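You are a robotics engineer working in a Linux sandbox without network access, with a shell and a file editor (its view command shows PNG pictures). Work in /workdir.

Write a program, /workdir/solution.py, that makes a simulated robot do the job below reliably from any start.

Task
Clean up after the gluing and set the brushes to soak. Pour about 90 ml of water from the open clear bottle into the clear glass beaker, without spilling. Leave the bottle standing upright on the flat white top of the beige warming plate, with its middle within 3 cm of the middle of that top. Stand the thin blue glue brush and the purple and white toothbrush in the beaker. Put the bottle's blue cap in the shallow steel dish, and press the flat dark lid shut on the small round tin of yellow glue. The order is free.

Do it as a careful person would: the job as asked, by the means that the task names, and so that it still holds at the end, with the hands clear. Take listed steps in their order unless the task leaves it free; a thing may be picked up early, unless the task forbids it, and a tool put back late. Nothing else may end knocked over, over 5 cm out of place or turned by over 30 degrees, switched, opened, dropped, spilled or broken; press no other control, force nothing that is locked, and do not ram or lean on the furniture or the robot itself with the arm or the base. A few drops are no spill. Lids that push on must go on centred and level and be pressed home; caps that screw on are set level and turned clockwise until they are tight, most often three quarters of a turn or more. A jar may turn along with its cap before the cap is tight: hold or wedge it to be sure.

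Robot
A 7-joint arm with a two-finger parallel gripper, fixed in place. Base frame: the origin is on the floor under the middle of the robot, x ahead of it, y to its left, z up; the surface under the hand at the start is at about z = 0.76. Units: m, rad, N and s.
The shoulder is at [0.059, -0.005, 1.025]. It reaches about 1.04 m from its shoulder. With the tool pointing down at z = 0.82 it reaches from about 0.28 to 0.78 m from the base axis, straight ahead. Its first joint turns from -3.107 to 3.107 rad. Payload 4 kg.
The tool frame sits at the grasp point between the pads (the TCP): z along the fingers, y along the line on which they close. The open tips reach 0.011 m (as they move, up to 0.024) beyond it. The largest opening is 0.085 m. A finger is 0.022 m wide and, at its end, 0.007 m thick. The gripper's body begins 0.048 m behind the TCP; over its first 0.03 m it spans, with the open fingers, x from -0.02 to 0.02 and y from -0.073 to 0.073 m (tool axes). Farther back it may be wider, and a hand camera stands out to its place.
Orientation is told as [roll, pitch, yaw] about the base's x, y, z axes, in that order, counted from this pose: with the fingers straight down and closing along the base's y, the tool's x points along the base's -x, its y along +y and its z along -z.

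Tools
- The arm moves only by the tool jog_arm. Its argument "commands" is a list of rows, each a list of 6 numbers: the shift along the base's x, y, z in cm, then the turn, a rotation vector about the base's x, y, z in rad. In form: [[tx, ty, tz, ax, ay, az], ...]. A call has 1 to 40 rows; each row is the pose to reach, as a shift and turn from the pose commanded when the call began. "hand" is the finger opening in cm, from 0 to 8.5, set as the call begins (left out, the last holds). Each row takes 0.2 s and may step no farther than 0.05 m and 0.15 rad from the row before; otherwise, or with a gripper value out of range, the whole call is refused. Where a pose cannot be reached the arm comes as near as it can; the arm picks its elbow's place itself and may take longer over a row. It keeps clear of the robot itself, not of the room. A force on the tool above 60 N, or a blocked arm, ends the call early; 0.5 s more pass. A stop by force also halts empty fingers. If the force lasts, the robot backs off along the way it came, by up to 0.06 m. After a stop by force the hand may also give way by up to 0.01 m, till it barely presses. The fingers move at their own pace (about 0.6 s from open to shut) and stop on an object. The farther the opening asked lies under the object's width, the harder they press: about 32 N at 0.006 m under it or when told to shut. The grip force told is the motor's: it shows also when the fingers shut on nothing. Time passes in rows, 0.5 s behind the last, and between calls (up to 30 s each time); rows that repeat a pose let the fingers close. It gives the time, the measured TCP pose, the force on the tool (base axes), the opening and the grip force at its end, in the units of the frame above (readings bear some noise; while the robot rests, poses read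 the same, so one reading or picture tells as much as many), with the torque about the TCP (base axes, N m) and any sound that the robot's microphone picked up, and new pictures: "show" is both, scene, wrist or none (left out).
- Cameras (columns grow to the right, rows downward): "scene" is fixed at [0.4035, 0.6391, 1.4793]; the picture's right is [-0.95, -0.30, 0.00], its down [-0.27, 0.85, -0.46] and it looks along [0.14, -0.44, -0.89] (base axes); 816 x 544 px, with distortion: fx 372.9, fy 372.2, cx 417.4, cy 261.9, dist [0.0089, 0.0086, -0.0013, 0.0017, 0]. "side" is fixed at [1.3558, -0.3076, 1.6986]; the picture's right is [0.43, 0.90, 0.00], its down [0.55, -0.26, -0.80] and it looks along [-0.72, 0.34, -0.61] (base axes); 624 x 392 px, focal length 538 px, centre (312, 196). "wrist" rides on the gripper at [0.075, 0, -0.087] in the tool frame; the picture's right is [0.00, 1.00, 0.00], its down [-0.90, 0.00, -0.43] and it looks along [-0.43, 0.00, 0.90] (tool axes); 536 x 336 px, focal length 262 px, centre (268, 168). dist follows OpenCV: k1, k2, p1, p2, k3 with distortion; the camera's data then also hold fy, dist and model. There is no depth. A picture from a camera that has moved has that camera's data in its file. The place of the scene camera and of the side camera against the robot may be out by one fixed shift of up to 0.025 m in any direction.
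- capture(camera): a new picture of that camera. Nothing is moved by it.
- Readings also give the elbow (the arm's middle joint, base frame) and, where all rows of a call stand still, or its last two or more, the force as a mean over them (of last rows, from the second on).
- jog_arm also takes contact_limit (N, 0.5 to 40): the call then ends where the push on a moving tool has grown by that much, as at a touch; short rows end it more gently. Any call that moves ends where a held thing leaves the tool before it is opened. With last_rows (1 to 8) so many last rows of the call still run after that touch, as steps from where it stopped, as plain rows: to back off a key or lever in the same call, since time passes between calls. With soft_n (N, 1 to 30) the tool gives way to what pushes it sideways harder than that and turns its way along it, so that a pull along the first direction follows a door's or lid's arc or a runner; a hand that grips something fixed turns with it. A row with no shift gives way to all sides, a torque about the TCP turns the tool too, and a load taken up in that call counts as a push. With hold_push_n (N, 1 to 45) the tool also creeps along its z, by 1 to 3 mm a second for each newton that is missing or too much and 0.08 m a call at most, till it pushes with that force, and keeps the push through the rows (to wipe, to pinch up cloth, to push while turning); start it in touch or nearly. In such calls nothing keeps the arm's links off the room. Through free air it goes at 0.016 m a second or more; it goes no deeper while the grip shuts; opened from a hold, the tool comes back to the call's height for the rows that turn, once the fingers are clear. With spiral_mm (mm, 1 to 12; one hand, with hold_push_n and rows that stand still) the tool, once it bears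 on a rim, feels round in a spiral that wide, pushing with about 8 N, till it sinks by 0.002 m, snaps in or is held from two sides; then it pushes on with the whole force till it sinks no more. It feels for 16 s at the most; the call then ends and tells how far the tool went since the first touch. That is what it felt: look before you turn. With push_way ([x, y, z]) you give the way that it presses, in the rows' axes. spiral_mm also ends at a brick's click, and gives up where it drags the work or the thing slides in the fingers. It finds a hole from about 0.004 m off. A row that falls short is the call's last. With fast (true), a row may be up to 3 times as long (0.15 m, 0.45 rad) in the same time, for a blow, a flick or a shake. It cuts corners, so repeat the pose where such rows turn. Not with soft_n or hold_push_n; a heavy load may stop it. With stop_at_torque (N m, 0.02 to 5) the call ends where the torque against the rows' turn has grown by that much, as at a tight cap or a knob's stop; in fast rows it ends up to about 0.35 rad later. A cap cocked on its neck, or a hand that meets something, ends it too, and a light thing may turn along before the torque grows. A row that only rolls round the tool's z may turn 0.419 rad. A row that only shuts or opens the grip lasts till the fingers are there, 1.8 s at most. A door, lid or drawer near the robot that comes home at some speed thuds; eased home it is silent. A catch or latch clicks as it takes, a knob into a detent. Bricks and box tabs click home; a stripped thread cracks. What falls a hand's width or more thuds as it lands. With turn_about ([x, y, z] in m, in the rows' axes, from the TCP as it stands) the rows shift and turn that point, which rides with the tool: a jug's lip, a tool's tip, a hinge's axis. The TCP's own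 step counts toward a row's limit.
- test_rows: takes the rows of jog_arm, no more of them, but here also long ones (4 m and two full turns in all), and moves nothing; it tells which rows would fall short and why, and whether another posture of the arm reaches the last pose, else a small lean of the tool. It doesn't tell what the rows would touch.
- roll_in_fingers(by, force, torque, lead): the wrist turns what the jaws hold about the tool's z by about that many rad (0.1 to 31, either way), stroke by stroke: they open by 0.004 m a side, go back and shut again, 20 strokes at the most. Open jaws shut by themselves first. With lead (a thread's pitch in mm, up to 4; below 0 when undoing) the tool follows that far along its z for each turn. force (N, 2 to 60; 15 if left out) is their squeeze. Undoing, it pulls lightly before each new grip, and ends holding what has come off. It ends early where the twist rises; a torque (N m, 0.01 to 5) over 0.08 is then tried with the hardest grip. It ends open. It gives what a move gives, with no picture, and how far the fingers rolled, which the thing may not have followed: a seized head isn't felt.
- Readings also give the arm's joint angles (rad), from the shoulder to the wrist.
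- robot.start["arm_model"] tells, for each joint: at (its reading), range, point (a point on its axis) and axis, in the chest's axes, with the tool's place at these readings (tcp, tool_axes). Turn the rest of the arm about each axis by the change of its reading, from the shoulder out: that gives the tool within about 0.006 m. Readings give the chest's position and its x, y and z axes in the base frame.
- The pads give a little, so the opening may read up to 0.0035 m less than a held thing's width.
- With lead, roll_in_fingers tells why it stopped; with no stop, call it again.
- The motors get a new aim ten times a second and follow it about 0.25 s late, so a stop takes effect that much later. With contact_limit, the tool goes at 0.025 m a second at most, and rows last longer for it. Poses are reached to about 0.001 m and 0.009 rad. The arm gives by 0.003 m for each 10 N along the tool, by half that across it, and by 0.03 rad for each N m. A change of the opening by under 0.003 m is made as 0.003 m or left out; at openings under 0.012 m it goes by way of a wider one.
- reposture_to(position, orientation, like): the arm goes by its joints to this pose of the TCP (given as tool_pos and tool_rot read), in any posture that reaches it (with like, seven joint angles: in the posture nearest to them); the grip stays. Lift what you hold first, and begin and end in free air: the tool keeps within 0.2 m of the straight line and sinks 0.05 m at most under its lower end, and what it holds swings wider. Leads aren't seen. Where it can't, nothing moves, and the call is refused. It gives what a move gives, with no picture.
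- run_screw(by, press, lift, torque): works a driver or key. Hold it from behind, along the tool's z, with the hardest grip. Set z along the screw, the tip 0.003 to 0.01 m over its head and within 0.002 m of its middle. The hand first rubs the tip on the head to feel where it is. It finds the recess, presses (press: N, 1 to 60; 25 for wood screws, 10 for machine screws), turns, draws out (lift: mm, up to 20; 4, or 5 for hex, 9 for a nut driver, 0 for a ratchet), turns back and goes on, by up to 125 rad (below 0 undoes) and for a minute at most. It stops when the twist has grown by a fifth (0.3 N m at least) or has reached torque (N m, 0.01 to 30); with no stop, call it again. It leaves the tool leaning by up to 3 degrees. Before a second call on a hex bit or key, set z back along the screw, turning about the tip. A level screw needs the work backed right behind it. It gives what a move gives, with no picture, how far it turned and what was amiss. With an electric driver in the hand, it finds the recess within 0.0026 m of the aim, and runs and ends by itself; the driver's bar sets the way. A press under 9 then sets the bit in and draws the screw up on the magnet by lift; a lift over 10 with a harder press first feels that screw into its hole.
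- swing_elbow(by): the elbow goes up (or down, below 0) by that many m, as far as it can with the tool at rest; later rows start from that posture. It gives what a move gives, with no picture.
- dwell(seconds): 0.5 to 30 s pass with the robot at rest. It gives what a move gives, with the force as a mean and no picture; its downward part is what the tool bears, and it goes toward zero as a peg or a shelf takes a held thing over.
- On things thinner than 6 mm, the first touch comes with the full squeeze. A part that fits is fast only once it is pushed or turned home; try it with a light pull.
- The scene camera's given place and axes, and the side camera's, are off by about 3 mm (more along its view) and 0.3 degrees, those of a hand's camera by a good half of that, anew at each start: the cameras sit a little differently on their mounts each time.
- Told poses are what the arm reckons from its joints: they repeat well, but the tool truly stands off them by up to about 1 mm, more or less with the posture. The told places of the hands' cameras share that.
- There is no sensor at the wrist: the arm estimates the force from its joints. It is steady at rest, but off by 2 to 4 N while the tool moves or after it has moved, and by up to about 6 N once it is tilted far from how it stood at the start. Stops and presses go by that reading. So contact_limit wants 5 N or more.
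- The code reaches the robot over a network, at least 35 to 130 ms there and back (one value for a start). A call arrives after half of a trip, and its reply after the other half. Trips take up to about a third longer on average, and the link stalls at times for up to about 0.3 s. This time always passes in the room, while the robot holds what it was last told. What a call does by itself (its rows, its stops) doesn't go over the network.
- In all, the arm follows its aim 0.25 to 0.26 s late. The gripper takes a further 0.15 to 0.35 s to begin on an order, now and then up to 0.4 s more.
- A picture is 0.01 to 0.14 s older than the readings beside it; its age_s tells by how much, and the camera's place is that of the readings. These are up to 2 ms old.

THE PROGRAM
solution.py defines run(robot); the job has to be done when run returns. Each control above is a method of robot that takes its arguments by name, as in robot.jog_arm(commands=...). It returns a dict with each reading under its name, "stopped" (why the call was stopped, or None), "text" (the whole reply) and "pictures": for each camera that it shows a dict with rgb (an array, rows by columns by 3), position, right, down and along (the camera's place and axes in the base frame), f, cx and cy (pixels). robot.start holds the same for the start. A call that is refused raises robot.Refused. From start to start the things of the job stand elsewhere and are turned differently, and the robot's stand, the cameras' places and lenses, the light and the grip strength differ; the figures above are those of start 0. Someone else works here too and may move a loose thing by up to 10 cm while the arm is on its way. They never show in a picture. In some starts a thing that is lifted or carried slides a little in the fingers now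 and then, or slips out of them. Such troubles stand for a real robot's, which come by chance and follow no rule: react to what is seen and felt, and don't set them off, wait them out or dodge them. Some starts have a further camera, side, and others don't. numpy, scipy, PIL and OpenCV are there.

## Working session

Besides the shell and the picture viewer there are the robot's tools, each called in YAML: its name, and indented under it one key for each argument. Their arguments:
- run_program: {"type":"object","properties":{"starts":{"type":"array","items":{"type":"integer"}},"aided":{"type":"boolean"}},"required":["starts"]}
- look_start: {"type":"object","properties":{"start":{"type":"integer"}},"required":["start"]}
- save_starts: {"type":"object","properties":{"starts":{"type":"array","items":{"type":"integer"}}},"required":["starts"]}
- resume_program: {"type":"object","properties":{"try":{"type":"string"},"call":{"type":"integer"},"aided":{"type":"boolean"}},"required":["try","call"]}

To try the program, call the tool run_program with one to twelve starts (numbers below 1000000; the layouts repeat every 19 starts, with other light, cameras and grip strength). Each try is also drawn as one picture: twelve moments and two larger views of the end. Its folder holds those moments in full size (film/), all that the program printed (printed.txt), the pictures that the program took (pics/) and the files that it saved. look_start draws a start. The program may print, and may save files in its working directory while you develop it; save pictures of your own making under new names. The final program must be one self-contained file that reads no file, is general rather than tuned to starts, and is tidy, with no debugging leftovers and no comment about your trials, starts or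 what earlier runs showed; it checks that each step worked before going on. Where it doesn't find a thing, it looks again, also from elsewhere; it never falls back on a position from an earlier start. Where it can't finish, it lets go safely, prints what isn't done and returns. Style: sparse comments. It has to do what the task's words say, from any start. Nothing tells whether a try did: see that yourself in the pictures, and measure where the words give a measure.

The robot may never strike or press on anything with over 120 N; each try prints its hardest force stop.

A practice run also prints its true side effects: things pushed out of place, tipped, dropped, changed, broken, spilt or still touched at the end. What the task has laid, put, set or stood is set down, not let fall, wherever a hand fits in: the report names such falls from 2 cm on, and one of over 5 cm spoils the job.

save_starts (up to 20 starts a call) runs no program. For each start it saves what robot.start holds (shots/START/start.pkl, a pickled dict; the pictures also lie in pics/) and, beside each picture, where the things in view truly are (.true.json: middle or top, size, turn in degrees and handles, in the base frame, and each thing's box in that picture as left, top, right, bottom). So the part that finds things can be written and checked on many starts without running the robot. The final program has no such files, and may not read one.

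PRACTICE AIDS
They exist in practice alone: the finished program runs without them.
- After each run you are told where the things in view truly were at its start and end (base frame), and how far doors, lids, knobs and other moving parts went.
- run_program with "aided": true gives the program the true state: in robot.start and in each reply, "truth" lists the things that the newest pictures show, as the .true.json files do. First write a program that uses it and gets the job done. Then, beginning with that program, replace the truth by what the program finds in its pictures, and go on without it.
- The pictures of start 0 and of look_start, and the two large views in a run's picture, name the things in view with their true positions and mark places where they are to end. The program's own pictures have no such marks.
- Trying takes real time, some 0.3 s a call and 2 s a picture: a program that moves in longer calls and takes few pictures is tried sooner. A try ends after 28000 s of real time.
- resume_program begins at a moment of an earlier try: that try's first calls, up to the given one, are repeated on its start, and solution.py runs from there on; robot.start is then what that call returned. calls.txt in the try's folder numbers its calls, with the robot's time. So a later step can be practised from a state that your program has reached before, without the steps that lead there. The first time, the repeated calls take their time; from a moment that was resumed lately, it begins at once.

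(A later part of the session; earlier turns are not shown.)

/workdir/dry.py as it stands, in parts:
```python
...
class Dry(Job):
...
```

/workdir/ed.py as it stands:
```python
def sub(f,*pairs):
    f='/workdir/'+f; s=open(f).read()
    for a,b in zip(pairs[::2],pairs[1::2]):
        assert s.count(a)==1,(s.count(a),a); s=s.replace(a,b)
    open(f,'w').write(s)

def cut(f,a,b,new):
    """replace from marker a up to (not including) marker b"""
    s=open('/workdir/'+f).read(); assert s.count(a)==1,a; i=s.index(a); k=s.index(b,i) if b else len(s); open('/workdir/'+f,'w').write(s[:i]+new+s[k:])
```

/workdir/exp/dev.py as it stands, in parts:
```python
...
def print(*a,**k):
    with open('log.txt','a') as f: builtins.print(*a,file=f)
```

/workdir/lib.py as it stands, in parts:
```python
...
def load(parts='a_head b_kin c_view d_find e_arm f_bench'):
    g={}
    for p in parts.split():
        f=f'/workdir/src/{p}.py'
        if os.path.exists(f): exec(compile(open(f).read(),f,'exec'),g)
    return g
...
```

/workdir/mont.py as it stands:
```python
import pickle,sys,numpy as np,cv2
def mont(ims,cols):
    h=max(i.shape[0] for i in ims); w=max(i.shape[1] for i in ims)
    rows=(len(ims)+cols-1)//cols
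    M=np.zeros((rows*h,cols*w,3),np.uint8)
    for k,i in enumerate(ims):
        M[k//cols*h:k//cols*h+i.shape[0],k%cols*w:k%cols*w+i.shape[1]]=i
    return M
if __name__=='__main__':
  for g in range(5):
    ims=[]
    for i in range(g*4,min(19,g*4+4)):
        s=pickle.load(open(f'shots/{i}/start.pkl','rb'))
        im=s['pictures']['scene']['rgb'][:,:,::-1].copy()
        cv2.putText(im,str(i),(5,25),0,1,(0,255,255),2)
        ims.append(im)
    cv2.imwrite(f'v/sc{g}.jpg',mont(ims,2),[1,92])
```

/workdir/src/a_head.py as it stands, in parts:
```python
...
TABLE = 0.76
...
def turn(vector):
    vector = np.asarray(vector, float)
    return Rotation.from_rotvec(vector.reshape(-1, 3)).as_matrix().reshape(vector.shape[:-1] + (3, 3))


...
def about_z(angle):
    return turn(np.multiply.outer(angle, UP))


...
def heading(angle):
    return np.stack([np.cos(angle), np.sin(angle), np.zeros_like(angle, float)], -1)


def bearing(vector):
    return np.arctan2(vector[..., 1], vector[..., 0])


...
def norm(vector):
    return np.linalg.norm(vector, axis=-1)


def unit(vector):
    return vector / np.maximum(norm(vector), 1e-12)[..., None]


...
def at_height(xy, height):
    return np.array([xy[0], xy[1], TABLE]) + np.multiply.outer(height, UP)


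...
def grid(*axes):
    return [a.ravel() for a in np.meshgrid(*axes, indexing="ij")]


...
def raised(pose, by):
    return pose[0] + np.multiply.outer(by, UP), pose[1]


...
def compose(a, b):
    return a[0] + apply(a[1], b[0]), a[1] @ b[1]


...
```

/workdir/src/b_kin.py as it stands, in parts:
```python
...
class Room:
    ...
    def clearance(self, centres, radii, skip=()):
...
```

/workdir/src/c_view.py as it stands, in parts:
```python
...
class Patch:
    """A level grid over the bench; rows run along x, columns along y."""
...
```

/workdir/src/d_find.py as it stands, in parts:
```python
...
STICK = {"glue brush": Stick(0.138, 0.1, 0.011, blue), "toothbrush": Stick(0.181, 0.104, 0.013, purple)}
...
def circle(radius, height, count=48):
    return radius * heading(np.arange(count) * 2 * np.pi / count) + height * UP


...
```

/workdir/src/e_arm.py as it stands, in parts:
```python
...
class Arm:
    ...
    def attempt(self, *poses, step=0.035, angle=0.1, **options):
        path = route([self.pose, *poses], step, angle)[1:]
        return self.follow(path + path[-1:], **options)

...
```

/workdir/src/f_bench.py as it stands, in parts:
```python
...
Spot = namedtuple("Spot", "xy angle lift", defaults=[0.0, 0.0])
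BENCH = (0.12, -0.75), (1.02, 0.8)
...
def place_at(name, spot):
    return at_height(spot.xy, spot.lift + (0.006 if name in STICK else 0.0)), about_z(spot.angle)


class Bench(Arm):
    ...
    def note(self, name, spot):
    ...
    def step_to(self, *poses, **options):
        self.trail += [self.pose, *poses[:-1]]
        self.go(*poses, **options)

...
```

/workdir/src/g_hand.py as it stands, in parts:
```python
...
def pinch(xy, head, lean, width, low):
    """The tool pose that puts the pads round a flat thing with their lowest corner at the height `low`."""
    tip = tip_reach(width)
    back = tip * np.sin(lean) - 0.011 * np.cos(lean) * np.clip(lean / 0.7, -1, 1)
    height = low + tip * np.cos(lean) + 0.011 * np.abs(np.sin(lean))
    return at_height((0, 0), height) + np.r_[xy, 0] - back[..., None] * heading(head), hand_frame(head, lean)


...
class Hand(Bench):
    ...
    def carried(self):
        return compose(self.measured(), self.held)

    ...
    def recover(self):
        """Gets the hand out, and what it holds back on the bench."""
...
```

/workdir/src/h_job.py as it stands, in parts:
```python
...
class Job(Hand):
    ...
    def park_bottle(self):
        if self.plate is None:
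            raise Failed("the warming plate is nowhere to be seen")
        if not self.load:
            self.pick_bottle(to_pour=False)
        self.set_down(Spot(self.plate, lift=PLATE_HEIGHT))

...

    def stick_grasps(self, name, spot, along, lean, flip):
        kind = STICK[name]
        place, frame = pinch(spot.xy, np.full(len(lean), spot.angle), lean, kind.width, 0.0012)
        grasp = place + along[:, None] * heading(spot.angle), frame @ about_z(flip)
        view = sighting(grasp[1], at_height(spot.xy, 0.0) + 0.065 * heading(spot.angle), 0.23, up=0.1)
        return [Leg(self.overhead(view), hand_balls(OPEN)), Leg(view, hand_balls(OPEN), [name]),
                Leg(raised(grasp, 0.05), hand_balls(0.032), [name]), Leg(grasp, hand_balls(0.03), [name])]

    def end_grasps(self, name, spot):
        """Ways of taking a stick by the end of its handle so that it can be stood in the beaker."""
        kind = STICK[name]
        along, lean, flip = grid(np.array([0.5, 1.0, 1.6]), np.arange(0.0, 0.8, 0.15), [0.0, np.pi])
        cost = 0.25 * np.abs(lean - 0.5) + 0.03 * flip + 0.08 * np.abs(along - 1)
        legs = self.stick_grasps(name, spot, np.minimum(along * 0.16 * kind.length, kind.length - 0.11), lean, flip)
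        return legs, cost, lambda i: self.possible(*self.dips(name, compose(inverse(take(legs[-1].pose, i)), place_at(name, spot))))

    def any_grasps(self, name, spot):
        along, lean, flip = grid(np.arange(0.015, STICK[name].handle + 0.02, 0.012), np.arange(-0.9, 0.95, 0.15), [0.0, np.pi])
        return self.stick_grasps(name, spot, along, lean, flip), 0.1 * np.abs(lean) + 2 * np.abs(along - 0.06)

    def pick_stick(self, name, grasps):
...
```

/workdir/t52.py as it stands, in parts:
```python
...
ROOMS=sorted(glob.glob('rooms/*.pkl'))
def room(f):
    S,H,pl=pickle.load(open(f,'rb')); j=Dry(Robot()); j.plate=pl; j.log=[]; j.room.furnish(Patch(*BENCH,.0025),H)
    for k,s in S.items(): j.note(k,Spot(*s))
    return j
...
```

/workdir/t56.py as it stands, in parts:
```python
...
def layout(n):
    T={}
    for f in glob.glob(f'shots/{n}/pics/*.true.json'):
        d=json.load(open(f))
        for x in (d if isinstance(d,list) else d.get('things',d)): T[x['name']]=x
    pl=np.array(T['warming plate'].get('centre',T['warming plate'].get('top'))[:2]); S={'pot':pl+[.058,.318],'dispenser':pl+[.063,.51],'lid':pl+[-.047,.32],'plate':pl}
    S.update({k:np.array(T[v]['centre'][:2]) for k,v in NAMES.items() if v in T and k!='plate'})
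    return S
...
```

```bash
cd /workdir && sed -n 30,118p src/b_kin.py; sed -n 52,120p src/c_view.py | head -5; grep -n "class Room" -A70 src/*.py | cut -d- -f3- | head -90; sed -n 28,47p src/d_find.py
```

```text
            tcp, frame, points, axes = self.forward(q)
            spin = 0.5 * np.cross(flipped(frame), flipped(np.broadcast_to(pose[1], frame.shape))).sum(1)
            error = np.concatenate([pose[0] - tcp, 0.3 * spin], -1)
            if n == rounds:
                return q, norm(error), points
            jacobian = np.concatenate([np.cross(axes, tcp[:, None] - points), 0.3 * axes], -1)
            step = apply(jacobian, np.linalg.solve(flipped(jacobian) @ jacobian + 2e-5 * np.eye(6), error[..., None])[..., 0])
            q = q + step * np.minimum(1, 0.5 / np.maximum(np.abs(step).max(1), 1e-9))[:, None]

    def posture(self, pose, swivel):
        """Joint angles for the pose with the elbow swung out of the upright plane by `swivel`."""
        upper, fore, hand = self.lengths
        reach = pose[0] - hand * pose[1][..., 2] - self.shoulder
        reach = np.broadcast_to(reach, (len(swivel), 3))
        way, length = unit(reach), np.clip(norm(reach), 0.15, upper + fore - 1e-3)
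        along = (upper ** 2 - fore ** 2 + length ** 2) / (2 * length)
        out = apply(turn(way * swivel[:, None]), unit(UP - way * way[:, 2:]))
        elbow = way * along[:, None] + out * np.sqrt(upper ** 2 - along ** 2)[:, None]
        side = np.where(np.cos(bearing(elbow) - bearing(reach)) < 0, -1, 1)
        q1, q2 = bearing(elbow * side[:, None]), side * np.arccos(elbow[:, 2] / upper)
        frame = about_z(q1) @ about_y(q2)
        forearm = apply(flipped(frame), unit(reach - elbow))
        q3, q4 = -bearing(forearm), np.arccos(forearm[:, 2])
        rest = flipped(frame @ about_z(-q3) @ about_y(q4)) @ pose[1] @ about_z(np.pi)
        q5, q6 = -bearing(rest[..., 2]), np.arccos(np.clip(rest[:, 2, 2], -1, 1))
        q7 = -np.arctan2(rest[:, 2, 1], -rest[:, 2, 0])
        return self.track(np.stack([q1, q2, q3, q4, q5, q6, q7], -1), pose, 4)[0]

    def slack(self, q):
        return np.minimum(q - self.limits[:, 0], self.limits[:, 1] - q).min(-1)


def tip_reach(gap):
    """How far the finger tips stand beyond the TCP."""
    return np.sqrt(0.057 ** 2 - (gap / 2 - 0.005) ** 2) - 0.0322


def hand_balls(gap):
    """Balls (x, y, z, radius in the tool frame) that cover the hand."""
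    tip, half = tip_reach(gap), gap / 2
    balls = [(0, 0, z, 0.046) for z in (-0.115, -0.15, -0.19, -0.23, -0.27)]
    balls += [(0, 0, -0.075, 0.028), (0.055, 0, -0.11, 0.018), (0, 0, -0.31, 0.062)]
    for s in (-1, 1):
        balls += [(x, s * (half + 0.004), tip - z, 0.006) for x in (-0.006, 0.006) for z in (0.006, 0.016, 0.027)]
        balls += [(0, s * (half + 0.014), tip - 0.044, 0.018), (0, s * (half / 2 + 0.033), tip / 2 - 0.061, 0.021),
                  (0, s * (half / 4 + 0.043), -0.076, 0.022), (0, s * 0.028, -0.08, 0.028),
                  (0.079, s * 0.011, -0.091, 0.022), (-0.044, s * 0.011, -0.091, 0.023),
                  (0.06, s * 0.031, -0.14, 0.023), (0.06, s * 0.01, -0.14, 0.023)]
    return np.array(balls)


class Room:
    """What stands on the bench: fixtures as a field of distances, loose things as upright cylinders."""

    def __init__(self):
        self.cylinders, self.field, self.low, self.cell = {}, np.ones((2, 2, 2)), np.zeros(3), 0.005
        self.leeway = 0.0

    def furnish(self, patch, heights):
        heights = ndimage.maximum_filter(heights, 2)[::2, ::2]
        self.low, self.cell = at_height(patch.low, 0.0), 2 * patch.cell
        if heights.any():
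            empty = heights[..., None] <= np.arange(0, 0.4, self.cell)
            self.field = ndimage.distance_transform_edt(empty, sampling=self.cell).astype(np.float32)

    def clearance(self, centres, radii, skip=()):
        index = np.moveaxis((centres - self.low) / self.cell, -1, 0)
        gap = ndimage.map_coordinates(self.field, index, order=1, mode="nearest")
        for name, parts in self.cylinders.items():
            for xy, radius, top in parts if name not in skip else ():
                flat = np.hypot(centres[..., 0] - xy[0], centres[..., 1] - xy[1]) - radius
                high = centres[..., 2] - TABLE - top
                outside = np.hypot(np.maximum(flat, 0), np.maximum(high, 0))
                gap = np.minimum(gap, outside + np.minimum(np.maximum(flat, high), 0))
        return (gap - radii).min(-1)

    def hand_clearance(self, pose, balls, skip=()):
        centres = pose[0][..., None, :] + balls[:, :3] @ flipped(pose[1])
        big = balls[:, 3] > 0.015
        floor = (centres[..., big, 2] - balls[big, 3]).min(-1) - TABLE + 0.01
        return np.minimum(self.clearance(centres, balls[:, 3], skip) + self.leeway, floor)

    def arm_clearance(self, points):
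        s = np.linspace(0, 1, 6)[:, None]
        upper = points[:, 1, None] * (1 - s[2:]) + points[:, 3, None] * s[2:]
        fore = points[:, 3, None] * (1 - s[1:]) + points[:, 5, None] * s[1:]
        centres = np.concatenate([upper, fore], 1)
        pole = norm(centres[..., :2] - POLE).min(1) - 0.11
        return np.min([self.clearance(centres, 0.06, ["arm"]), centres[..., 2].min(1) - TABLE - 0.16, pole], 0)
        return other

    def pixels(self, points):
        local = (points - self.position) @ self.matrix.T
        return local[..., :2] / np.maximum(local[..., 2:], 1e-3)
src/b_kin.py:81:class Room:
    """What stands on the bench: fixtures as a field of distances, loose things as upright cylinders."""

    def __init__(self):
        self.cylinders, self.field, self.low, self.cell = {}, np.ones((2, 2, 2)), np.zeros(3), 0.005
        self.leeway = 0.0

    def furnish(self, patch, heights):
        heights = ndimage.maximum_filter(heights, 2)[::2, ::2]
        self.low, self.cell = at_height(patch.low, 0.0), 2 * patch.cell
        if heights.any():
            empty = heights[..., None] <= np.arange(0, 0.4, self.cell)
            self.field = ndimage.distance_transform_edt(empty, sampling=self.cell).astype(np.float32)

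    def clearance(self, centres, radii, skip=()):
        index = np.moveaxis((centres - self.low) / self.cell, -1, 0)
        gap = ndimage.map_coordinates(self.field, index, order=1, mode="nearest")
        for name, parts in self.cylinders.items():
            for xy, radius, top in parts if name not in skip else ():
                flat = np.hypot(centres[..., 0] - xy[0], centres[..., 1] - xy[1]) - radius
                high = centres[..., 2] - TABLE - top
                outside = np.hypot(np.maximum(flat, 0), np.maximum(high, 0))
                gap = np.minimum(gap, outside + np.minimum(np.maximum(flat, high), 0))
        return (gap - radii).min(-1)

    def hand_clearance(self, pose, balls, skip=()):
        centres = pose[0][..., None, :] + balls[:, :3] @ flipped(pose[1])
        big = balls[:, 3] > 0.015
        floor = (centres[..., big, 2] - balls[big, 3]).min(-1) - TABLE + 0.01
        return np.minimum(self.clearance(centres, balls[:, 3], skip) + self.leeway, floor)

    def arm_clearance(self, points):
        s = np.linspace(0, 1, 6)[:, None]
        upper = points[:, 1, None] * (1 - s[2:]) + points[:, 3, None] * s[2:]
        fore = points[:, 3, None] * (1 - s[1:]) + points[:, 5, None] * s[1:]
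        centres = np.concatenate([upper, fore], 1)
        pole = norm(centres[..., :2] - POLE).min(1) - 0.11
        return np.min([self.clearance(centres, 0.06, ["arm"]), centres[..., 2].min(1) - TABLE - 0.16, pole], 0)

Round = namedtuple("Round", "radius height rings colour least")
Stick = namedtuple("Stick", "length handle width colour")

# Rings are (radius, height, weight). Lengths of a stick count from the end of its handle.
ROUND = {
    "pot": Round(0.041, 0.098, [(0.0395, 0.095, 0.6), (0.0405, 0.005, 0.4)], None, 0.42),
    "dispenser": Round(0.03, 0.093, [(0.0235, 0.089, 1.0)], None, 0.5),
    "cap": Round(0.0235, 0.026, [(0.0235, 0.026, 1.0)], blue, 0.35),
    "tin": Round(0.03, 0.02, [(0.028, 0.018, 1.0)], yellow, 0.35),
    "lid": Round(0.0315, 0.008, [(0.0318, 0.0065, 1.0)], dull, 0.4),
    "dish": Round(0.051, 0.028, [(0.0505, 0.026, 0.5), (0.042, 0.008, 0.5)], None, 0.35),
    "bottle": Round(0.035, 0.136, [(0.0155, 0.136, 0.3), (0.0184, 0.136, 0.3), (0.034, 0.088, 0.25), (0.0175, 0.112, 0.15)],
                    None, 0.3),
    "beaker": Round(0.037, 0.095, [(0.0335, 0.094, 0.75), (0.033, 0.001, 0.25)], None, 0.22),
}
STICK = {"glue brush": Stick(0.138, 0.1, 0.011, blue), "toothbrush": Stick(0.181, 0.104, 0.013, purple)}
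MOUTH = (0.0155, 0.0184)
PLATE_HALF, PLATE_HEIGHT, PLATE_LEAST = np.array([0.1, 0.055]), 0.074, 0.3
```

```bash
cd /workdir && cat t52.py; echo -----; cat dry.py | head -70; echo ----; cat mkrooms.py; ls rooms* | head -60 | tr '\n' ' '; python3 - <<'E'
exec(open('t56.py').read().split("def views")[0])
for n in range(19):
    S=layout(n); p=S['plate']
    print(n,np.round(p,2),' '.join(f"{k[:4]} {np.round(S[k]-p,2)}" for k in ('bottle','beaker','dish','tin','cap','glue brush','toothbrush') if k in S))
E
```

```text
"""t52.py seed count [things]: dry runs on real surveyed rooms with one thing moved"""
exec(open('dry.py').read())
ROOMS=sorted(glob.glob('rooms/*.pkl'))
def room(f):
    S,H,pl=pickle.load(open(f,'rb')); j=Dry(Robot()); j.plate=pl; j.log=[]; j.room.furnish(Patch(*BENCH,.0025),H)
    for k,s in S.items(): j.note(k,Spot(*s))
    return j
def shove(j,k,rng):
    home=j.spots[k]; ground=list(j.ground)
    for _ in range(60):
        s=Spot(home.xy+rng.uniform(.04,.1)*heading(rng.uniform(0,6.3))[:2],home.angle+(k in STICK)*rng.uniform(-.5,.5)); j.ground=list(ground); j.note(k,s)
        c=np.array([[*xy,TABLE+.008] for xy,r,_ in j.room.cylinders[k]]); r=np.array([r for _,r,_ in j.room.cylinders[k]])
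        if min(j.room.clearance(c[i:i+1],r[i],[k]) for i in range(len(c)))>.008 and (c[:,0]-r).min()>j.plate[0]-.315: return
    j.note(k,home)
STEPS={'bottle':'wp','beaker':'wpgt','cap':'c','dish':'c','tin':'l','lid':'l','glue brush':'g','toothbrush':'gt'}
def trial(f,k,seed,which=None):
    j=room(f); rng=np.random.default_rng(seed)
    if k: shove(j,k,rng)
    steps=dict(w=(j.pour,()),p=(j.park_bottle,()),c=(j.stow_cap,()),l=(j.shut_tin,()),g=(j.soak,('glue brush',)),t=(j.soak,('toothbrush',)))
    which=which or STEPS[k]; out=[]; bad=False; where=k and (j.spots[k].xy-j.plate).round(3)
    if 'w' not in which: j.note('bottle',Spot(j.plate,0,.074))
    if 'c' not in which and 'w' not in which: j.note('cap',Spot(j.spots['dish'].xy,0,.008))
    for c in which:
        fn,a=steps[c]
        for lee in (0,.003,.006):
            j.log=[]; j.room.leeway=lee
            try: fn(*a); out.append(f"{c}{'+'*int(lee/.003)}{min(x[1] for x in j.log)-int(lee*1000)}"); break
            except Failed as e:
                n=len(j.log)
                try: j.recover()
                except Exception as x: out.append(f'RECOVER {x!r}')
                j.stale.clear()
        else: out.append(f'{c} FAIL@{n}'); bad=True
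    return f"{f[6:-4]}(L{int(f[6:-4])%19}) {k} {seed} {where} "+' '.join(out)
if __name__=='__main__':
    seed,count=int(sys.argv[1]),int(sys.argv[2]); names=sys.argv[3].split(',') if len(sys.argv)>3 else list(STEPS)
    if names==['none']:
        for f in ROOMS[seed::4]: print(trial(f,None,0,'wpclgt'),flush=True)
    else:
      for n in range(seed,seed+count):
        rng=np.random.default_rng(n); print(trial(ROOMS[rng.integers(len(ROOMS))],names[n%len(names)],n),flush=True)
-----
exec(open('/workdir/fake.py').read())
import lib,os
if not os.path.exists('fix.pkl'):
    V,T=lib.scan(lib.SCANS[5]); P=Patch(*BENCH,.0025); pl=np.array(T['plate']['centre'][:2])
    mv=[(T[k]['centre'][:2],ROUND[k].radius) for k in ROUND]+[(np.array(T[k]['centre'][:2])+s*heading(np.radians(T[k]['yaw']))[:2],.007) for k in STICK for s in np.linspace(-.5,.5,12)*STICK[k].length]
    H=fixtures(V,P,mv,pl[0]-.15); rel=P.places()-pl
    H[rel[...,0]<-.24]=0; H[(rel[...,0]<-.291)&(rel[...,0]>-.327)&(rel[...,1]<.293)&(rel[...,1]>-.43)]=.176
    for dy in (.23,.03,-.24): H[(rel[...,0]<-.258)&(rel[...,0]>=-.291)&(abs(rel[...,1]-dy)<.024)]=.132
    pickle.dump((H,pl),open('fix.pkl','wb'))
H0,PL0=pickle.load(open('fix.pkl','rb'))
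rel=Patch(*BENCH,.0025).places()-PL0-[.063,.51]
H0[np.abs(rel).max(-1)<.06]=0
def layout(n):
    T={}
    for f in glob.glob(f'shots/{n}/pics/*.true.json'):
        d=json.load(open(f))
        for x in (d if isinstance(d,list) else d.get('things',d)): T[x['name']]=x
    pl=np.array(T['warming plate'].get('centre',T['warming plate'].get('top'))[:2]); S={'pot':Spot(pl+[.058,.318]),'dispenser':Spot(pl+[.063,.51]),'lid':Spot(pl+[-.047,.32])}
    for k,v in lib.NAMES.items():
        if v in T and k!='plate':
            c=np.array(T[v]['centre'][:2]); a=np.radians(T[v]['yaw'])
            S[k]=Spot(c-STICK[k].length/2*heading(a)[:2],a) if k in STICK else Spot(c)
    return pl,S
class Dry(Job):
    def look(s): return None
    def confirm(s,n): return True
    def close_on(s,n,*a):
        s.robot.width=STICK[n].width if n in STICK else 2*ROUND[n].radius; super().close_on(n,*a)
    def release(s,*a): s.robot.width=0; super().release(*a)
    def ways(s,legs,cost,from_here=False):
        for i,p,q,sc in super().ways(legs,cost,from_here):
            ll=([legs[0]._replace(pose=s.pose)] if from_here else [])+[l._replace(pose=take(l.pose,i)) for l in legs]
            c=min(s.room.hand_clearance(x,b.balls,b.skip) for a,b in zip(ll,ll[1:]) for x in line(a.pose,b.pose,.02,.15))
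            s.info=(i,round(float(c)*1000),round(float(s.rehearse(q[None],route([l.pose for l in ll]))[0][0]),2)); yield i,p,q,sc
    def refit(s,v): pass
    def press_lid(s): pass
    def fit(s): pass
    def inspect(s,p): super().inspect(p)
    def set_out(s,*a,**k):
        keep=[]
        if len(a)>2: f=a[2]; a=(*a[:2],lambda i:(keep.append(s.info),f(i))[1])
        r=super().set_out(*a,**k); s.log.append(keep[-1] if keep else s.info); s.last_index=r[0]; return r
    def watch(s): pass
    def flowing(s): return s.carried()[1][2,2]<.1
def make(n,rng=None,cls=Dry):
    pl,S=layout(n); j=cls(Robot()); j.plate=pl; j.log=[]; P=Patch(*BENCH,.0025)
    H=ndimage.shift(H0,np.round((pl-PL0)/P.cell),order=0); j.room.furnish(P,H)
    for k,s in S.items(): j.note(k,s)
    if rng is not None:
        for k in rng.permutation([k for k in S if k not in('pot','dispenser')]):
            for _ in range(30):
                s=Spot(S[k].xy+rng.uniform(.04,.1)*heading(rng.uniform(0,6.3))[:2],S[k].angle+(k in STICK)*rng.uniform(-.5,.5)); j.note(k,s)
                c=np.array([[*xy,TABLE+.008] for xy,r,_ in j.room.cylinders[k]]); r=np.array([r for _,r,_ in j.room.cylinders[k]])
                if min(j.room.clearance(c[i:i+1]+[[0,0,0]],r[i],[k]) for i in range(len(c)))>.012 and (c[:,0]-r).min()>pl[0]-.315: break
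            else: j.note(k,S[k])
    return j

def gauge(*a): return 90.
def fit_ring(v,xy,*a): return xy
----
from t50 import *
os.makedirs('rooms',exist_ok=True)
for f in sorted(glob.glob('runs/01[4-9]_start*/log.pkl')+glob.glob('runs/0[2-9]?_start*/log.pkl'))[int(sys.argv[1])::2]:
    s=f.split('start')[1].split('/')[0]
    if os.path.exists(f'rooms/{s}.pkl'): continue
    try: j,p,h,L=surveyed(f)
    except Exception as e: print(s,e); continue
    pickle.dump(({k:tuple(v) for k,v in j.spots.items()},h,j.plate),open(f'rooms/{s}.pkl','wb'))
114.pkl 115.pkl 116.pkl 117.pkl 118.pkl 119.pkl 120.pkl 121.pkl 122.pkl 123.pkl 124.pkl 125.pkl 126.pkl 127.pkl 128.pkl 129.pkl 130.pkl 131.pkl 132.pkl 134.pkl 138.pkl 50000.pkl 50001.pkl 50002.pkl 50003.pkl 50004.pkl 50005.pkl 50006.pkl 50007.pkl 50008.pkl 50009.pkl 50010.pkl 50011.pkl 0 [ 0.55 -0.03] bott [-0.18  0.13] beak [-0.24  0.35] dish [-0.11  0.43] tin [0.22 0.29] cap [-0.07  0.55] glue [-0.23  0.48] toot [-0.21  0.61]
1 [ 0.65 -0.08] bott [-0.14  0.36] beak [-0.27  0.34] dish [-0.23  0.48] tin [0.21 0.26] cap [-0.07  0.55] glue [-0.02  0.55] toot [-0.21  0.57]
2 [ 0.5  -0.13] bott [-0.19  0.29] beak [-0.25  0.43] dish [-0.11  0.43] tin [0.23 0.47] cap [-0.07  0.55] glue [0.06 0.56] toot [-0.22  0.56]
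3 [ 0.55 -0.13] bott [-0.15  0.29] beak [-0.28  0.42] dish [-0.1   0.44] tin [0.17 0.22] cap [-0.07  0.55] glue [-0.    0.52] toot [-0.21  0.57]
4 [ 0.5  -0.08] bott [-0.18  0.13] beak [-0.23  0.47] dish [-0.17  0.34] tin [0.22 0.42] cap [-0.07  0.55] glue [0.17 0.28] toot [-0.2   0.57]
5 [ 0.5  -0.03] bott [-0.23  0.32] beak [-0.24  0.42] dish [-0.11  0.43] tin [0.15 0.55] cap [-0.07  0.55] glue [-0.02  0.6 ] toot [-0.23  0.58]
6 [ 0.5  -0.08] bott [-0.04  0.45] beak [-0.28  0.68] dish [-0.15  0.44] tin [0.16 0.27] cap [-0.07  0.55] glue [0.14 0.54] toot [-0.21  0.56]
7 [ 0.55 -0.53] bott [-0.24  0.13] beak [-0.28  0.34] dish [-0.11  0.43] tin [0.22 0.56] cap [-0.07  0.55] glue [0.04 0.4 ] toot [-0.21  0.57]
8 [ 0.55 -0.33] bott [-0.16  0.12] beak [-0.25  0.45] dish [-0.11  0.43] tin [0.27 0.52] cap [-0.07  0.55] glue [0.05 0.43] toot [-0.21  0.6 ]
9 [ 0.6  -0.28] bott [-0.27  0.34] beak [-0.27  0.5 ] dish [-0.15  0.33] tin [0.17 0.27] cap [-0.07  0.55] glue [0.17 0.53] toot [-0.21  0.57]
10 [ 0.55 -0.13] bott [-0.24  0.32] beak [-0.28  0.49] dish [-0.15  0.44] tin [0.21 0.27] cap [-0.07  0.55] glue [0.04 0.41] toot [-0.21  0.57]
11 [ 0.5  -0.08] bott [-0.15  0.31] beak [-0.26  0.45] dish [-0.13  0.46] tin [0.23 0.38] cap [-0.07  0.55] glue [0.13 0.48] toot [-0.21  0.58]
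12 [ 0.5  -0.13] bott [-0.27  0.34] beak [-0.24  0.48] dish [-0.11  0.43] tin [0.16 0.32] cap [-0.07  0.55] glue [0.05 0.42] toot [-0.21  0.57]
13 [ 0.55 -0.13] bott [-0.25  0.34] beak [-0.25  0.48] dish [-0.11  0.45] tin [0.25 0.27] cap [-0.07  0.55] glue [0.13 0.5 ] toot [-0.2  0.6]
14 [ 0.55 -0.33] bott [-0.2   0.33] beak [-0.27  0.66] dish [-0.2   0.48] tin [0.25 0.55] cap [-0.07  0.55] glue [-0.02  0.45] toot [-0.21  0.57]
15 [ 0.5  -0.03] bott [-0.16  0.3 ] beak [-0.25  0.5 ] dish [-0.1   0.44] tin [0.25 0.47] cap [-0.07  0.55] glue [0.   0.48] toot [-0.21  0.57]
16 [ 0.5  -0.08] bott [-0.23  0.3 ] beak [-0.27  0.49] dish [-0.08  0.45] tin [0.27 0.48] cap [-0.07  0.55] glue [0.22 0.38] toot [-0.21  0.57]
17 [ 0.6  -0.13] bott [-0.16  0.31] beak [-0.28  0.63] dish [-0.11  0.44] tin [0.16 0.26] cap [-0.07  0.55] glue [-0.02  0.45] toot [-0.21  0.57]
18 [ 0.55 -0.13] bott [-0.25  0.12] beak [-0.26  0.38] dish [-0.11  0.43] tin [0.15 0.56] cap [-0.07  0.55] glue [0.19 0.33] toot [-0.21  0.57]
```

```bash
cd /workdir && cat fake.py; cat > t100.py <<'E'
"""t100.py seed count: whole job, dry, on layouts recombined from the 19"""
exec(open('t52.py').read().split("if __name__")[0])
LAY=[layout(n) for n in range(19)]
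Dry.check_seat=lambda s:None
def td(s,pose):
    s.step_to(raised(pose,.014),step=.02); s.attempt(pose,step=.002)
Dry.touch_down=td
def soak(s,name):
    keep={}
    rel=s.release
    def release(spot,*a):
        if spot is None: keep['c']=s.carried()
        rel(spot,*a)
    s.release=release
    try: Job.soak(s,name)
    finally: del s.release
    xy=s.spots['beaker'].xy; p,R=keep['c']; tip=p+STICK[name].length*R[:,0]; way=bearing(-R[:,0])
    axis=unit(at_height(xy,.097)+.029*heading(way)-tip); pts=tip+np.linspace(0,STICK[name].length,24)[:,None]*axis
    s.standing[name]=pts-np.r_[xy,0]; s.room.cylinders[name]=[(q[:2],.008,q[2]-TABLE+.004) for q in pts[12::2]]
Dry.soak=soak
ORDER=['cap','lid','toothbrush','dish','beaker','bottle','tin','glue brush']
def made(seed):
    rng=np.random.default_rng(seed); f=ROOMS[rng.integers(len(ROOMS))]; j=room(f); j.ground=[]
    for k in ORDER[2:]: j.room.cylinders.pop(k,None)
    for k in ('pot','dispenser','cap','lid'):
        if k in j.spots: j.note(k,j.spots[k])
    for k in ORDER[2:]:
        ground=list(j.ground)
        for _ in range(300):
            pl,S=LAY[rng.integers(19)]; s=S[k]; jit=rng.normal(0,.008 if k=='toothbrush' else .02,2)
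            if k in STICK:
                c=s.xy+STICK[k].length/2*heading(s.angle)[:2]-pl+j.plate+jit; a=rng.uniform(-np.pi,np.pi) if k=='glue brush' else s.angle+rng.normal(0,.15)
                s=Spot(c-STICK[k].length/2*heading(a)[:2],a)
            else: s=Spot(s.xy-pl+j.plate+jit)
            j.ground=list(ground); j.note(k,s)
            c=np.array([[*xy,TABLE+.008] for xy,r,_ in j.room.cylinders[k]]); r=np.array([r for _,r,_ in j.room.cylinders[k]])
            if min(j.room.clearance(c[i:i+1],r[i],[k]) for i in range(len(c)))>.008 and (c[:,0]-r).min()>j.plate[0]-.322 and .29<norm(c[:,:2].mean(0))<.89: break
    return f,j
def whole(seed,which='wpclgt'):
    f,j=made(seed); out=[]; t=time.time()
    where=' '.join(f"{k[:4]}{(j.spots[k].xy-j.plate).round(3).tolist()}" for k in ORDER[2:])
    steps=dict(w=(j.pour,()),p=(j.park_bottle,()),c=(j.stow_cap,()),l=(j.shut_tin,()),g=(j.soak,('glue brush',)),t=(j.soak,('toothbrush',)))
    todo=list(which)
    for rnd in range(2):
        left=[]
        for c in todo:
            if c in 'gt' and 'w' in left and rnd==0: left.append(c); continue
            fn,a=steps[c]
            for lee in (0,.003,.006):
                j.log=[]; j.room.leeway=lee
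                try: fn(*a); out.append(f"{c}{'+'*int(lee/.003)}{min(x[1] for x in j.log)-int(lee*1000)}"); break
                except Failed as e:
                    n=len(j.log); err=e
                    try: j.recover()
                    except Exception as x: out.append(f'RECOVER {x!r}')
                    j.stale.clear()
            else: out.append(f'{c}:fail@{n}({str(err)[:14]})'); left.append(c)
        if 'w' in todo and 'w' not in left and rnd: 
            try: j.park_bottle()
            except Failed: left.append('p')
        todo=left
    return f"{seed} {'FAIL '+''.join(todo) if todo else 'ok'} L{int(f[6:-4])%19} {' '.join(out)} {time.time()-t:.0f}s"+(' '+where if 'fail' in ''.join(out) else '')
if __name__=='__main__':
    import time
    seeds=range(int(sys.argv[1]),int(sys.argv[2])) if sys.argv[1]!='s' else map(int,sys.argv[2:])
    for n in seeds: print(whole(n),flush=True)
E
export OMP_NUM_THREADS=1 OPENBLAS_NUM_THREADS=1; (timeout 400 python3 t100.py 0 4 > a.txt 2>&1 &) ; timeout 400 python3 t100.py 4 8 > b.txt 2>&1; sleep 20; cat a.txt b.txt
```

```text
"""Offline dry run: a kinematic stand-in for the robot; the things are where the scan says."""
import sys,pickle,glob,json,traceback,time,numpy as np
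src=''.join(open(f).read() for f in sorted(glob.glob('/workdir/src/[a-z]_*.py')))
exec(compile(src,'all','exec'))
START=pickle.load(open('/workdir/shots/0/start.pkl','rb'))
class Robot:
    class Refused(Exception): pass
    def __init__(s):
        s.start=START; s.k=Kinematics(START); s.q=np.array(START['joint angles']); s.gap=.085; s.t=0; s.width=0
        p,r,_,_=s.k.forward(s.q[None]); s.pose=(p[0],r[0])
    def reply(s,stopped=None):
        return {'tool_pos':s.pose[0],'tool_rot':Rotation.from_matrix(s.pose[1]@TOOL_DOWN).as_euler('xyz'),'joint angles':s.q,'finger_gap':s.gap,'finger_force':30,'stopped':stopped,'text':'','t':s.t}
    def jog_arm(s,commands,hand=None,**o):
        p0,r0=s.pose
        if hand is not None: s.gap=max(hand/100,s.width)
        for c in commands:
            s.pose=(p0+np.array(c[:3])/100,turn(np.array(c[3:]))@r0); q,e,_=s.k.track(s.q[None],s.pose); s.q=q[0]; s.t+=.2
            if e[0]>.003 or s.k.slack(s.q)<0: print('   SHORT',e,s.q.round(2)); return s.reply('short')
        return s.reply()
    def reposture_to(s,position,orientation,like):
        s.pose=(np.array(position),Rotation.from_euler('xyz',orientation).as_matrix()@TOOL_DOWN); s.q=np.array(like); s.t+=3; return s.reply()
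    def dwell(s,seconds): s.t+=seconds; return s.reply()
0 ok L18 w18 p52 c15 l21 g5 t25 19s
1 ok L15 w12 p43 c18 l16 g7 t33 18s
2 ok L17 w37 p49 c27 l8 g7 t31 21s
3 ok L16 w24 p49 c27 l21 g5 t23 14s
4 ok L13 w28 p53 c33 l22 g11 t24 23s
5 ok L12 w23 p49 c32 l14 g11 t20 20s
6 ok L14 w25 p67 c19 l26 g7 t7 15s
7 FAIL g L2 w26 p56 c34 l23 g:fail@0(the arm finds ) t27 g:fail@0(the arm finds ) 18s toot[-0.117, 0.569] dish[-0.246, 0.476] beak[-0.281, 0.384] bott[-0.166, 0.065] tin[0.21, 0.293] glue[0.105, 0.603]
```

```bash
cd /workdir; export OMP_NUM_THREADS=1 OPENBLAS_NUM_THREADS=1; (python3 t100.py 8 88 > a.txt 2>&1 &) ; python3 t100.py 88 168 > b.txt 2>&1; sleep 45; cat a.txt b.txt | wc -l; cat a.txt b.txt | grep -v "^[0-9]* ok L[0-9]* w[0-9]* p[0-9]* c[0-9]* l[0-9]* g[0-9]* t[0-9]* [0-9]*s$"
```

```text
Still running in the background as job /tmp/bash_jobs.1000/88af31ba5ce9 (pid 13178).
```

```bash
cd /workdir; cat a.txt b.txt | wc -l; cat a.txt b.txt | grep -v "^[0-9]* ok L[0-9]* w[0-9]* p[0-9]* c[0-9]* l[0-9]* g[0-9]* t[0-9]* [0-9]*s$" | sed 's/(the arm finds )//g'
```

```text
160
16 FAIL g L17 w35 p57 c25 l24 g:fail@0 t27 g:fail@0 21s toot[-0.291, 0.564] dish[-0.12, 0.441] beak[-0.269, 0.419] bott[-0.161, 0.277] tin[0.25, 0.29] glue[0.142, 0.616]
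18 FAIL l L0 w28 p49 c32 l:fail@1 g9 t31 l:fail@1 28s toot[-0.305, 0.59] dish[-0.094, 0.423] beak[-0.245, 0.411] bott[-0.176, 0.283] tin[0.141, 0.564] glue[0.183, 0.217]
23 ok L1 w28 p51 c30 l+-3 g7 t35 21s
30 FAIL g L3 w19 p49 c26 l19 g:fail@0 t4 g:fail@0 19s toot[-0.279, 0.544] dish[-0.171, 0.478] beak[-0.266, 0.622] bott[-0.152, 0.104] tin[0.138, 0.26] glue[0.215, 0.466]
40 FAIL g L18 w20 p51 c34 l21 g:fail@0 t27 g:fail@0 17s toot[-0.295, 0.599] dish[-0.133, 0.422] beak[-0.226, 0.458] bott[-0.198, 0.329] tin[0.262, 0.257] glue[0.104, 0.592]
45 ok L1 w++-4 p51 c33 l+-3 g9 t3 45s
48 FAIL g L4 w36 p50 c22 l18 g:fail@0 t15 g:fail@0 28s toot[-0.285, 0.553] dish[-0.131, 0.461] beak[-0.256, 0.483] bott[-0.149, 0.302] tin[0.203, 0.417] glue[0.116, 0.564]
49 FAIL g L1 w37 p51 c29 l22 g:fail@0 t21 g:fail@0 25s toot[-0.29, 0.574] dish[-0.109, 0.432] beak[-0.276, 0.474] bott[-0.15, 0.292] tin[0.153, 0.248] glue[0.205, 0.419]
50 ok L15 w14 p49 c20 l+-1 g5 t33 18s
59 FAIL g L16 w19 p49 c33 l7 g:fail@0 t21 g:fail@0 20s toot[-0.107, 0.599] dish[-0.165, 0.44] beak[-0.209, 0.344] bott[-0.034, 0.441] tin[0.134, 0.347] glue[0.174, 0.606]
63 FAIL wp L15 w:fail@0 p:fail@0 c27 l23 w:fail@0 p:fail@0 g9 t18 21s toot[-0.275, 0.557] dish[-0.105, 0.448] beak[-0.239, 0.44] bott[-0.269, 0.343] tin[0.165, 0.254] glue[0.291, 0.381]
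77 FAIL l L1 w38 p51 c28 l:fail@1 g6 t31 l:fail@1 34s toot[-0.299, 0.613] dish[-0.115, 0.423] beak[-0.28, 0.454] bott[-0.162, 0.313] tin[0.137, 0.343] glue[0.071, 0.451]
103 ok L18 w4 p51 c28 l+0 g8 t24 14s
124 ok L0 w15 p50 c42 l+-2 g12 t25 18s
165 FAIL g L1 w25 p53 c26 l22 g:fail@0 t27 g:fail@0 22s toot[-0.292, 0.613] dish[-0.122, 0.394] beak[-0.283, 0.442] bott[-0.188, 0.321] tin[0.193, 0.268] glue[0.136, 0.584]
166 ok L1 w27 p51 c24 l+-3 g6 t35 29s
```

```bash
cd /workdir && cat > t101.py <<'E'
exec(open('t100.py').read().split("if __name__=='__main__':\n    import")[0])
from mont import mont
ims=[]
for n in map(int,sys.argv[1:]):
    f,j=made(n); S,H,pl=pickle.load(open(f,'rb')); P=Patch(*BENCH,.0025); K=600
    lo=j.plate+[-.36,.0]; W,Hh=int(.72*K),int(.75*K)
    gx,gy=np.meshgrid(np.arange(W)/K+lo[0],lo[1]+.75-np.arange(Hh)/K)
    h=ndimage.map_coordinates(H,[(gx-P.low[0])/P.cell,(gy-P.low[1])/P.cell],order=0)
    im=np.uint8(np.repeat((255-np.clip(h*1500+40*(h>0),0,255))[...,None],3,-1)).copy()
    px=lambda xy:(int((xy[0]-lo[0])*K),int((lo[1]+.75-xy[1])*K))
    for k,parts in j.room.cylinders.items():
        for xy,r,t in parts: cv2.circle(im,px(xy),int(r*K),{'glue brush':(255,0,0),'toothbrush':(200,0,200),'tin':(0,200,200),'bottle':(0,150,0)}.get(k,(0,0,200)),1)
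    cv2.circle(im,px(j.spots['glue brush'].xy),3,(0,0,0),-1)
    for r in .8,.85,.9: cv2.circle(im,px(j.kin.shoulder),int(r*K),(200,200,200),1)
    cv2.putText(im,str(n),(5,20),0,.6,(0,0,0),1); ims.append(im)
cv2.imwrite('v/s.jpg',mont(ims,4),[1,90])
E
python3 t101.py 7 16 30 40 48 49 59 165 18 77 63 45
```

```text
(no output)
```

View /workdir/v/s.jpg

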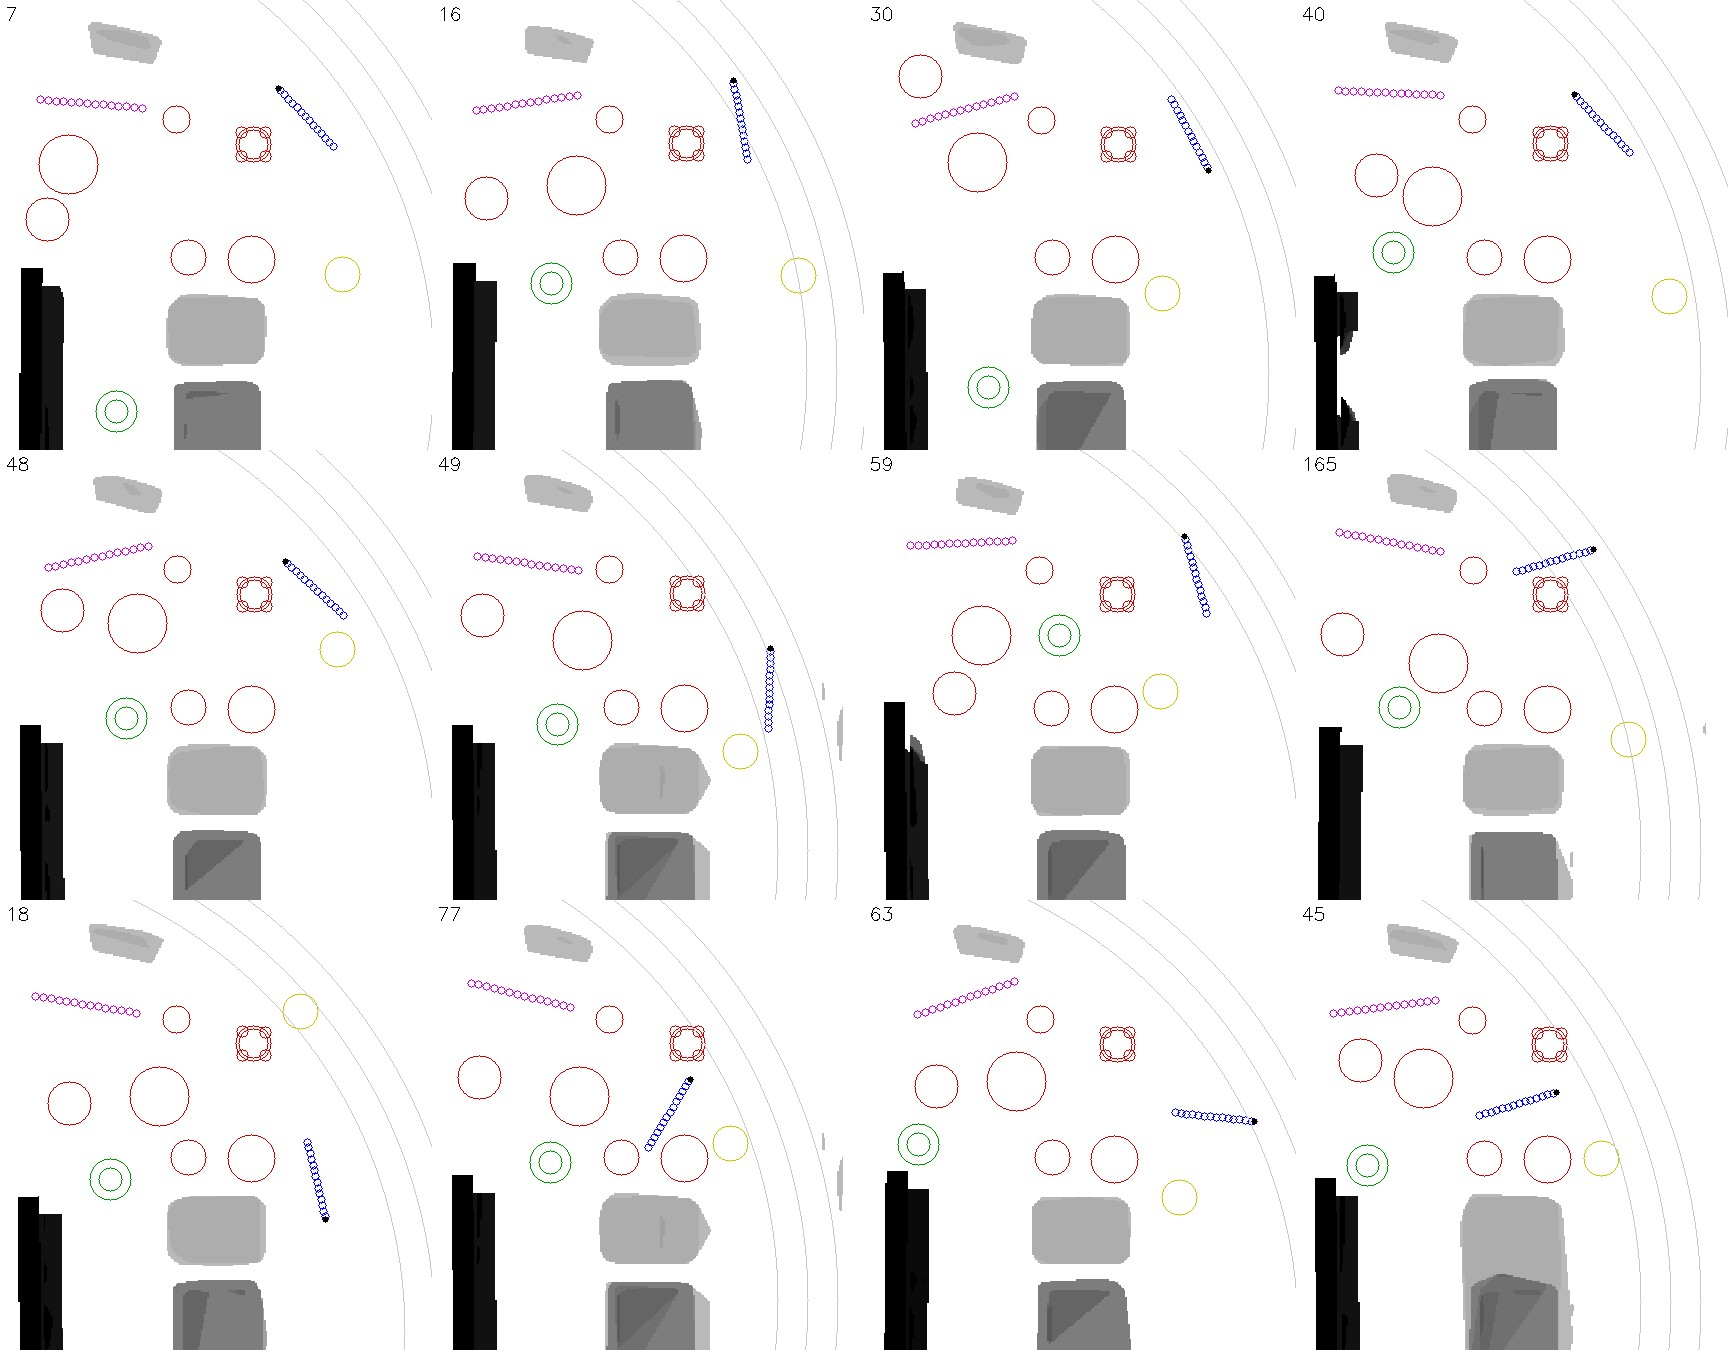

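```bash
cd /workdir && grep -n "def turn\b\|def turn(\|def about_\|def apply\|def grid\|def heading\|def compose\|def sighting\|def hand_frame" -A4 src/a_head.py src/c_view.py | grep -v '^--' | cut -d- -f3- | head -60; PYTHONPATH=. python3 - <<'E'
from ed import *
sub('src/h_job.py','''    def stick_grasps(self, name, spot, along, lean, flip):
        kind = STICK[name]
        place, frame = pinch(spot.xy, np.full(len(lean), spot.angle), lean, kind.width, 0.0012)
        grasp = place + along[:, None] * heading(spot.angle), frame @ about_z(flip)
''','''    def stick_grasps(self, name, spot, along, lean, flip, roll):
        way, axis = heading(spot.angle), place_at(name, spot)[0]
        place, frame = pinch(spot.xy, np.full(len(lean), spot.angle), lean, STICK[name].width, 0.0012 + 0.014 * np.abs(roll))
        grasp = compose((axis + along[:, None] * way, turn(roll[:, None] * way)), (place - axis, frame @ about_z(flip)))
''',
'''at_height(spot.xy, 0.0) + 0.065 * heading(spot.angle), 0.23''','''at_height(spot.xy, 0.0) + 0.065 * way, 0.23''',
'''        along, lean, flip = grid(np.array([0.5, 1.0, 1.6]), np.arange(0.0, 0.8, 0.15), [0.0, np.pi])
''','''        along, lean, flip, roll = grid([0.5, 1.0, 1.6], np.arange(0.0, 0.8, 0.15), [0.0, np.pi], [0.0])
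''',
'''kind.length - 0.11), lean, flip)''','''kind.length - 0.11), lean, flip, roll)''',
'''        along, lean, flip = grid(np.arange(0.015, STICK[name].handle + 0.02, 0.012), np.arange(-0.9, 0.95, 0.15), [0.0, np.pi])
        return self.stick_grasps(name, spot, along, lean, flip), 0.1 * np.abs(lean) + 2 * np.abs(along - 0.06)
''','''        """Ways of taking a stick anywhere, rolled a little about it where the arm's reach needs that."""
        along, lean, flip, roll = grid(np.arange(0.015, STICK[name].handle + 0.02, 0.012), np.arange(-0.9, 0.95, 0.15),
                                       [0.0, np.pi], np.arange(-2, 3) * 0.12)
        cost = 0.1 * np.abs(lean) + 2 * np.abs(along - 0.06) + 5 * np.abs(roll)
        return self.stick_grasps(name, spot, along, lean, flip, roll), cost
''')
E
export OMP_NUM_THREADS=1 OPENBLAS_NUM_THREADS=1; (python3 t100.py s 7 16 30 40 > a.txt 2>&1 &) ; python3 t100.py s 48 49 59 165 > b.txt 2>&1; sleep 15; cat a.txt b.txt | cut -c1-110
```

```text
src/a_head.py:31:def turn(vector):
    vector = np.asarray(vector, float)
    return Rotation.from_rotvec(vector.reshape(-1, 3)).as_matrix().reshape(vector.shape[:-1] + (3, 3))


src/a_head.py:40:def about_z(angle):
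    return turn(np.multiply.outer(angle, UP))


src/a_head.py:44:def about_y(angle):
    return turn(np.multiply.outer(angle, [0.0, 1.0, 0.0]))


src/a_head.py:48:def heading(angle):
    return np.stack([np.cos(angle), np.sin(angle), np.zeros_like(angle, float)], -1)


def bearing(vector):
src/a_head.py:68:def apply(matrix, vector):
    return (matrix @ np.asarray(vector, float)[..., None])[..., 0]


def flipped(matrix):
src/a_head.py:80:def hand_frame(head, lean):
    """Tool axes with the camera on the side of `head` and the fingers leaning that way."""
    return about_z(head) @ about_y(-np.asarray(lean, float)) @ np.diag([1.0, -1.0, -1.0])


src/a_head.py:85:def grid(*axes):
    return [a.ravel() for a in np.meshgrid(*axes, indexing="ij")]


def between(a, b, count):
src/a_head.py:121:def compose(a, b):
    return a[0] + apply(a[1], b[0]), a[1] @ b[1]


def inverse(pose):
src/a_head.py:133:def sighting(frame, point, depth, right=0.0, up=0.0):
    """The tool pose from which the hand camera sees the point that far off its middle."""
    ray = np.stack(np.broadcast_arrays(right, -up, 1.0), -1) @ CAMERA_AXES
    return point - apply(frame, CAMERA_AT + depth * ray), frame
7 ok L2 w26 p56 c34 l23 g9 t23 21s
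16 ok L17 w35 p57 c25 l24 g9 t36 25s
30 ok L3 w19 p49 c26 l19 g9 t4 26s
40 ok L18 w20 p51 c34 l21 g7 t37 22s
48 ok L4 w36 p50 c22 l18 g19 t15 32s
49 ok L1 w37 p51 c29 l22 g9 t14 28s
59 ok L16 w19 p49 c33 l7 g7 t20 22s
165 ok L1 w25 p53 c26 l22 g++-5 t31 27s
```

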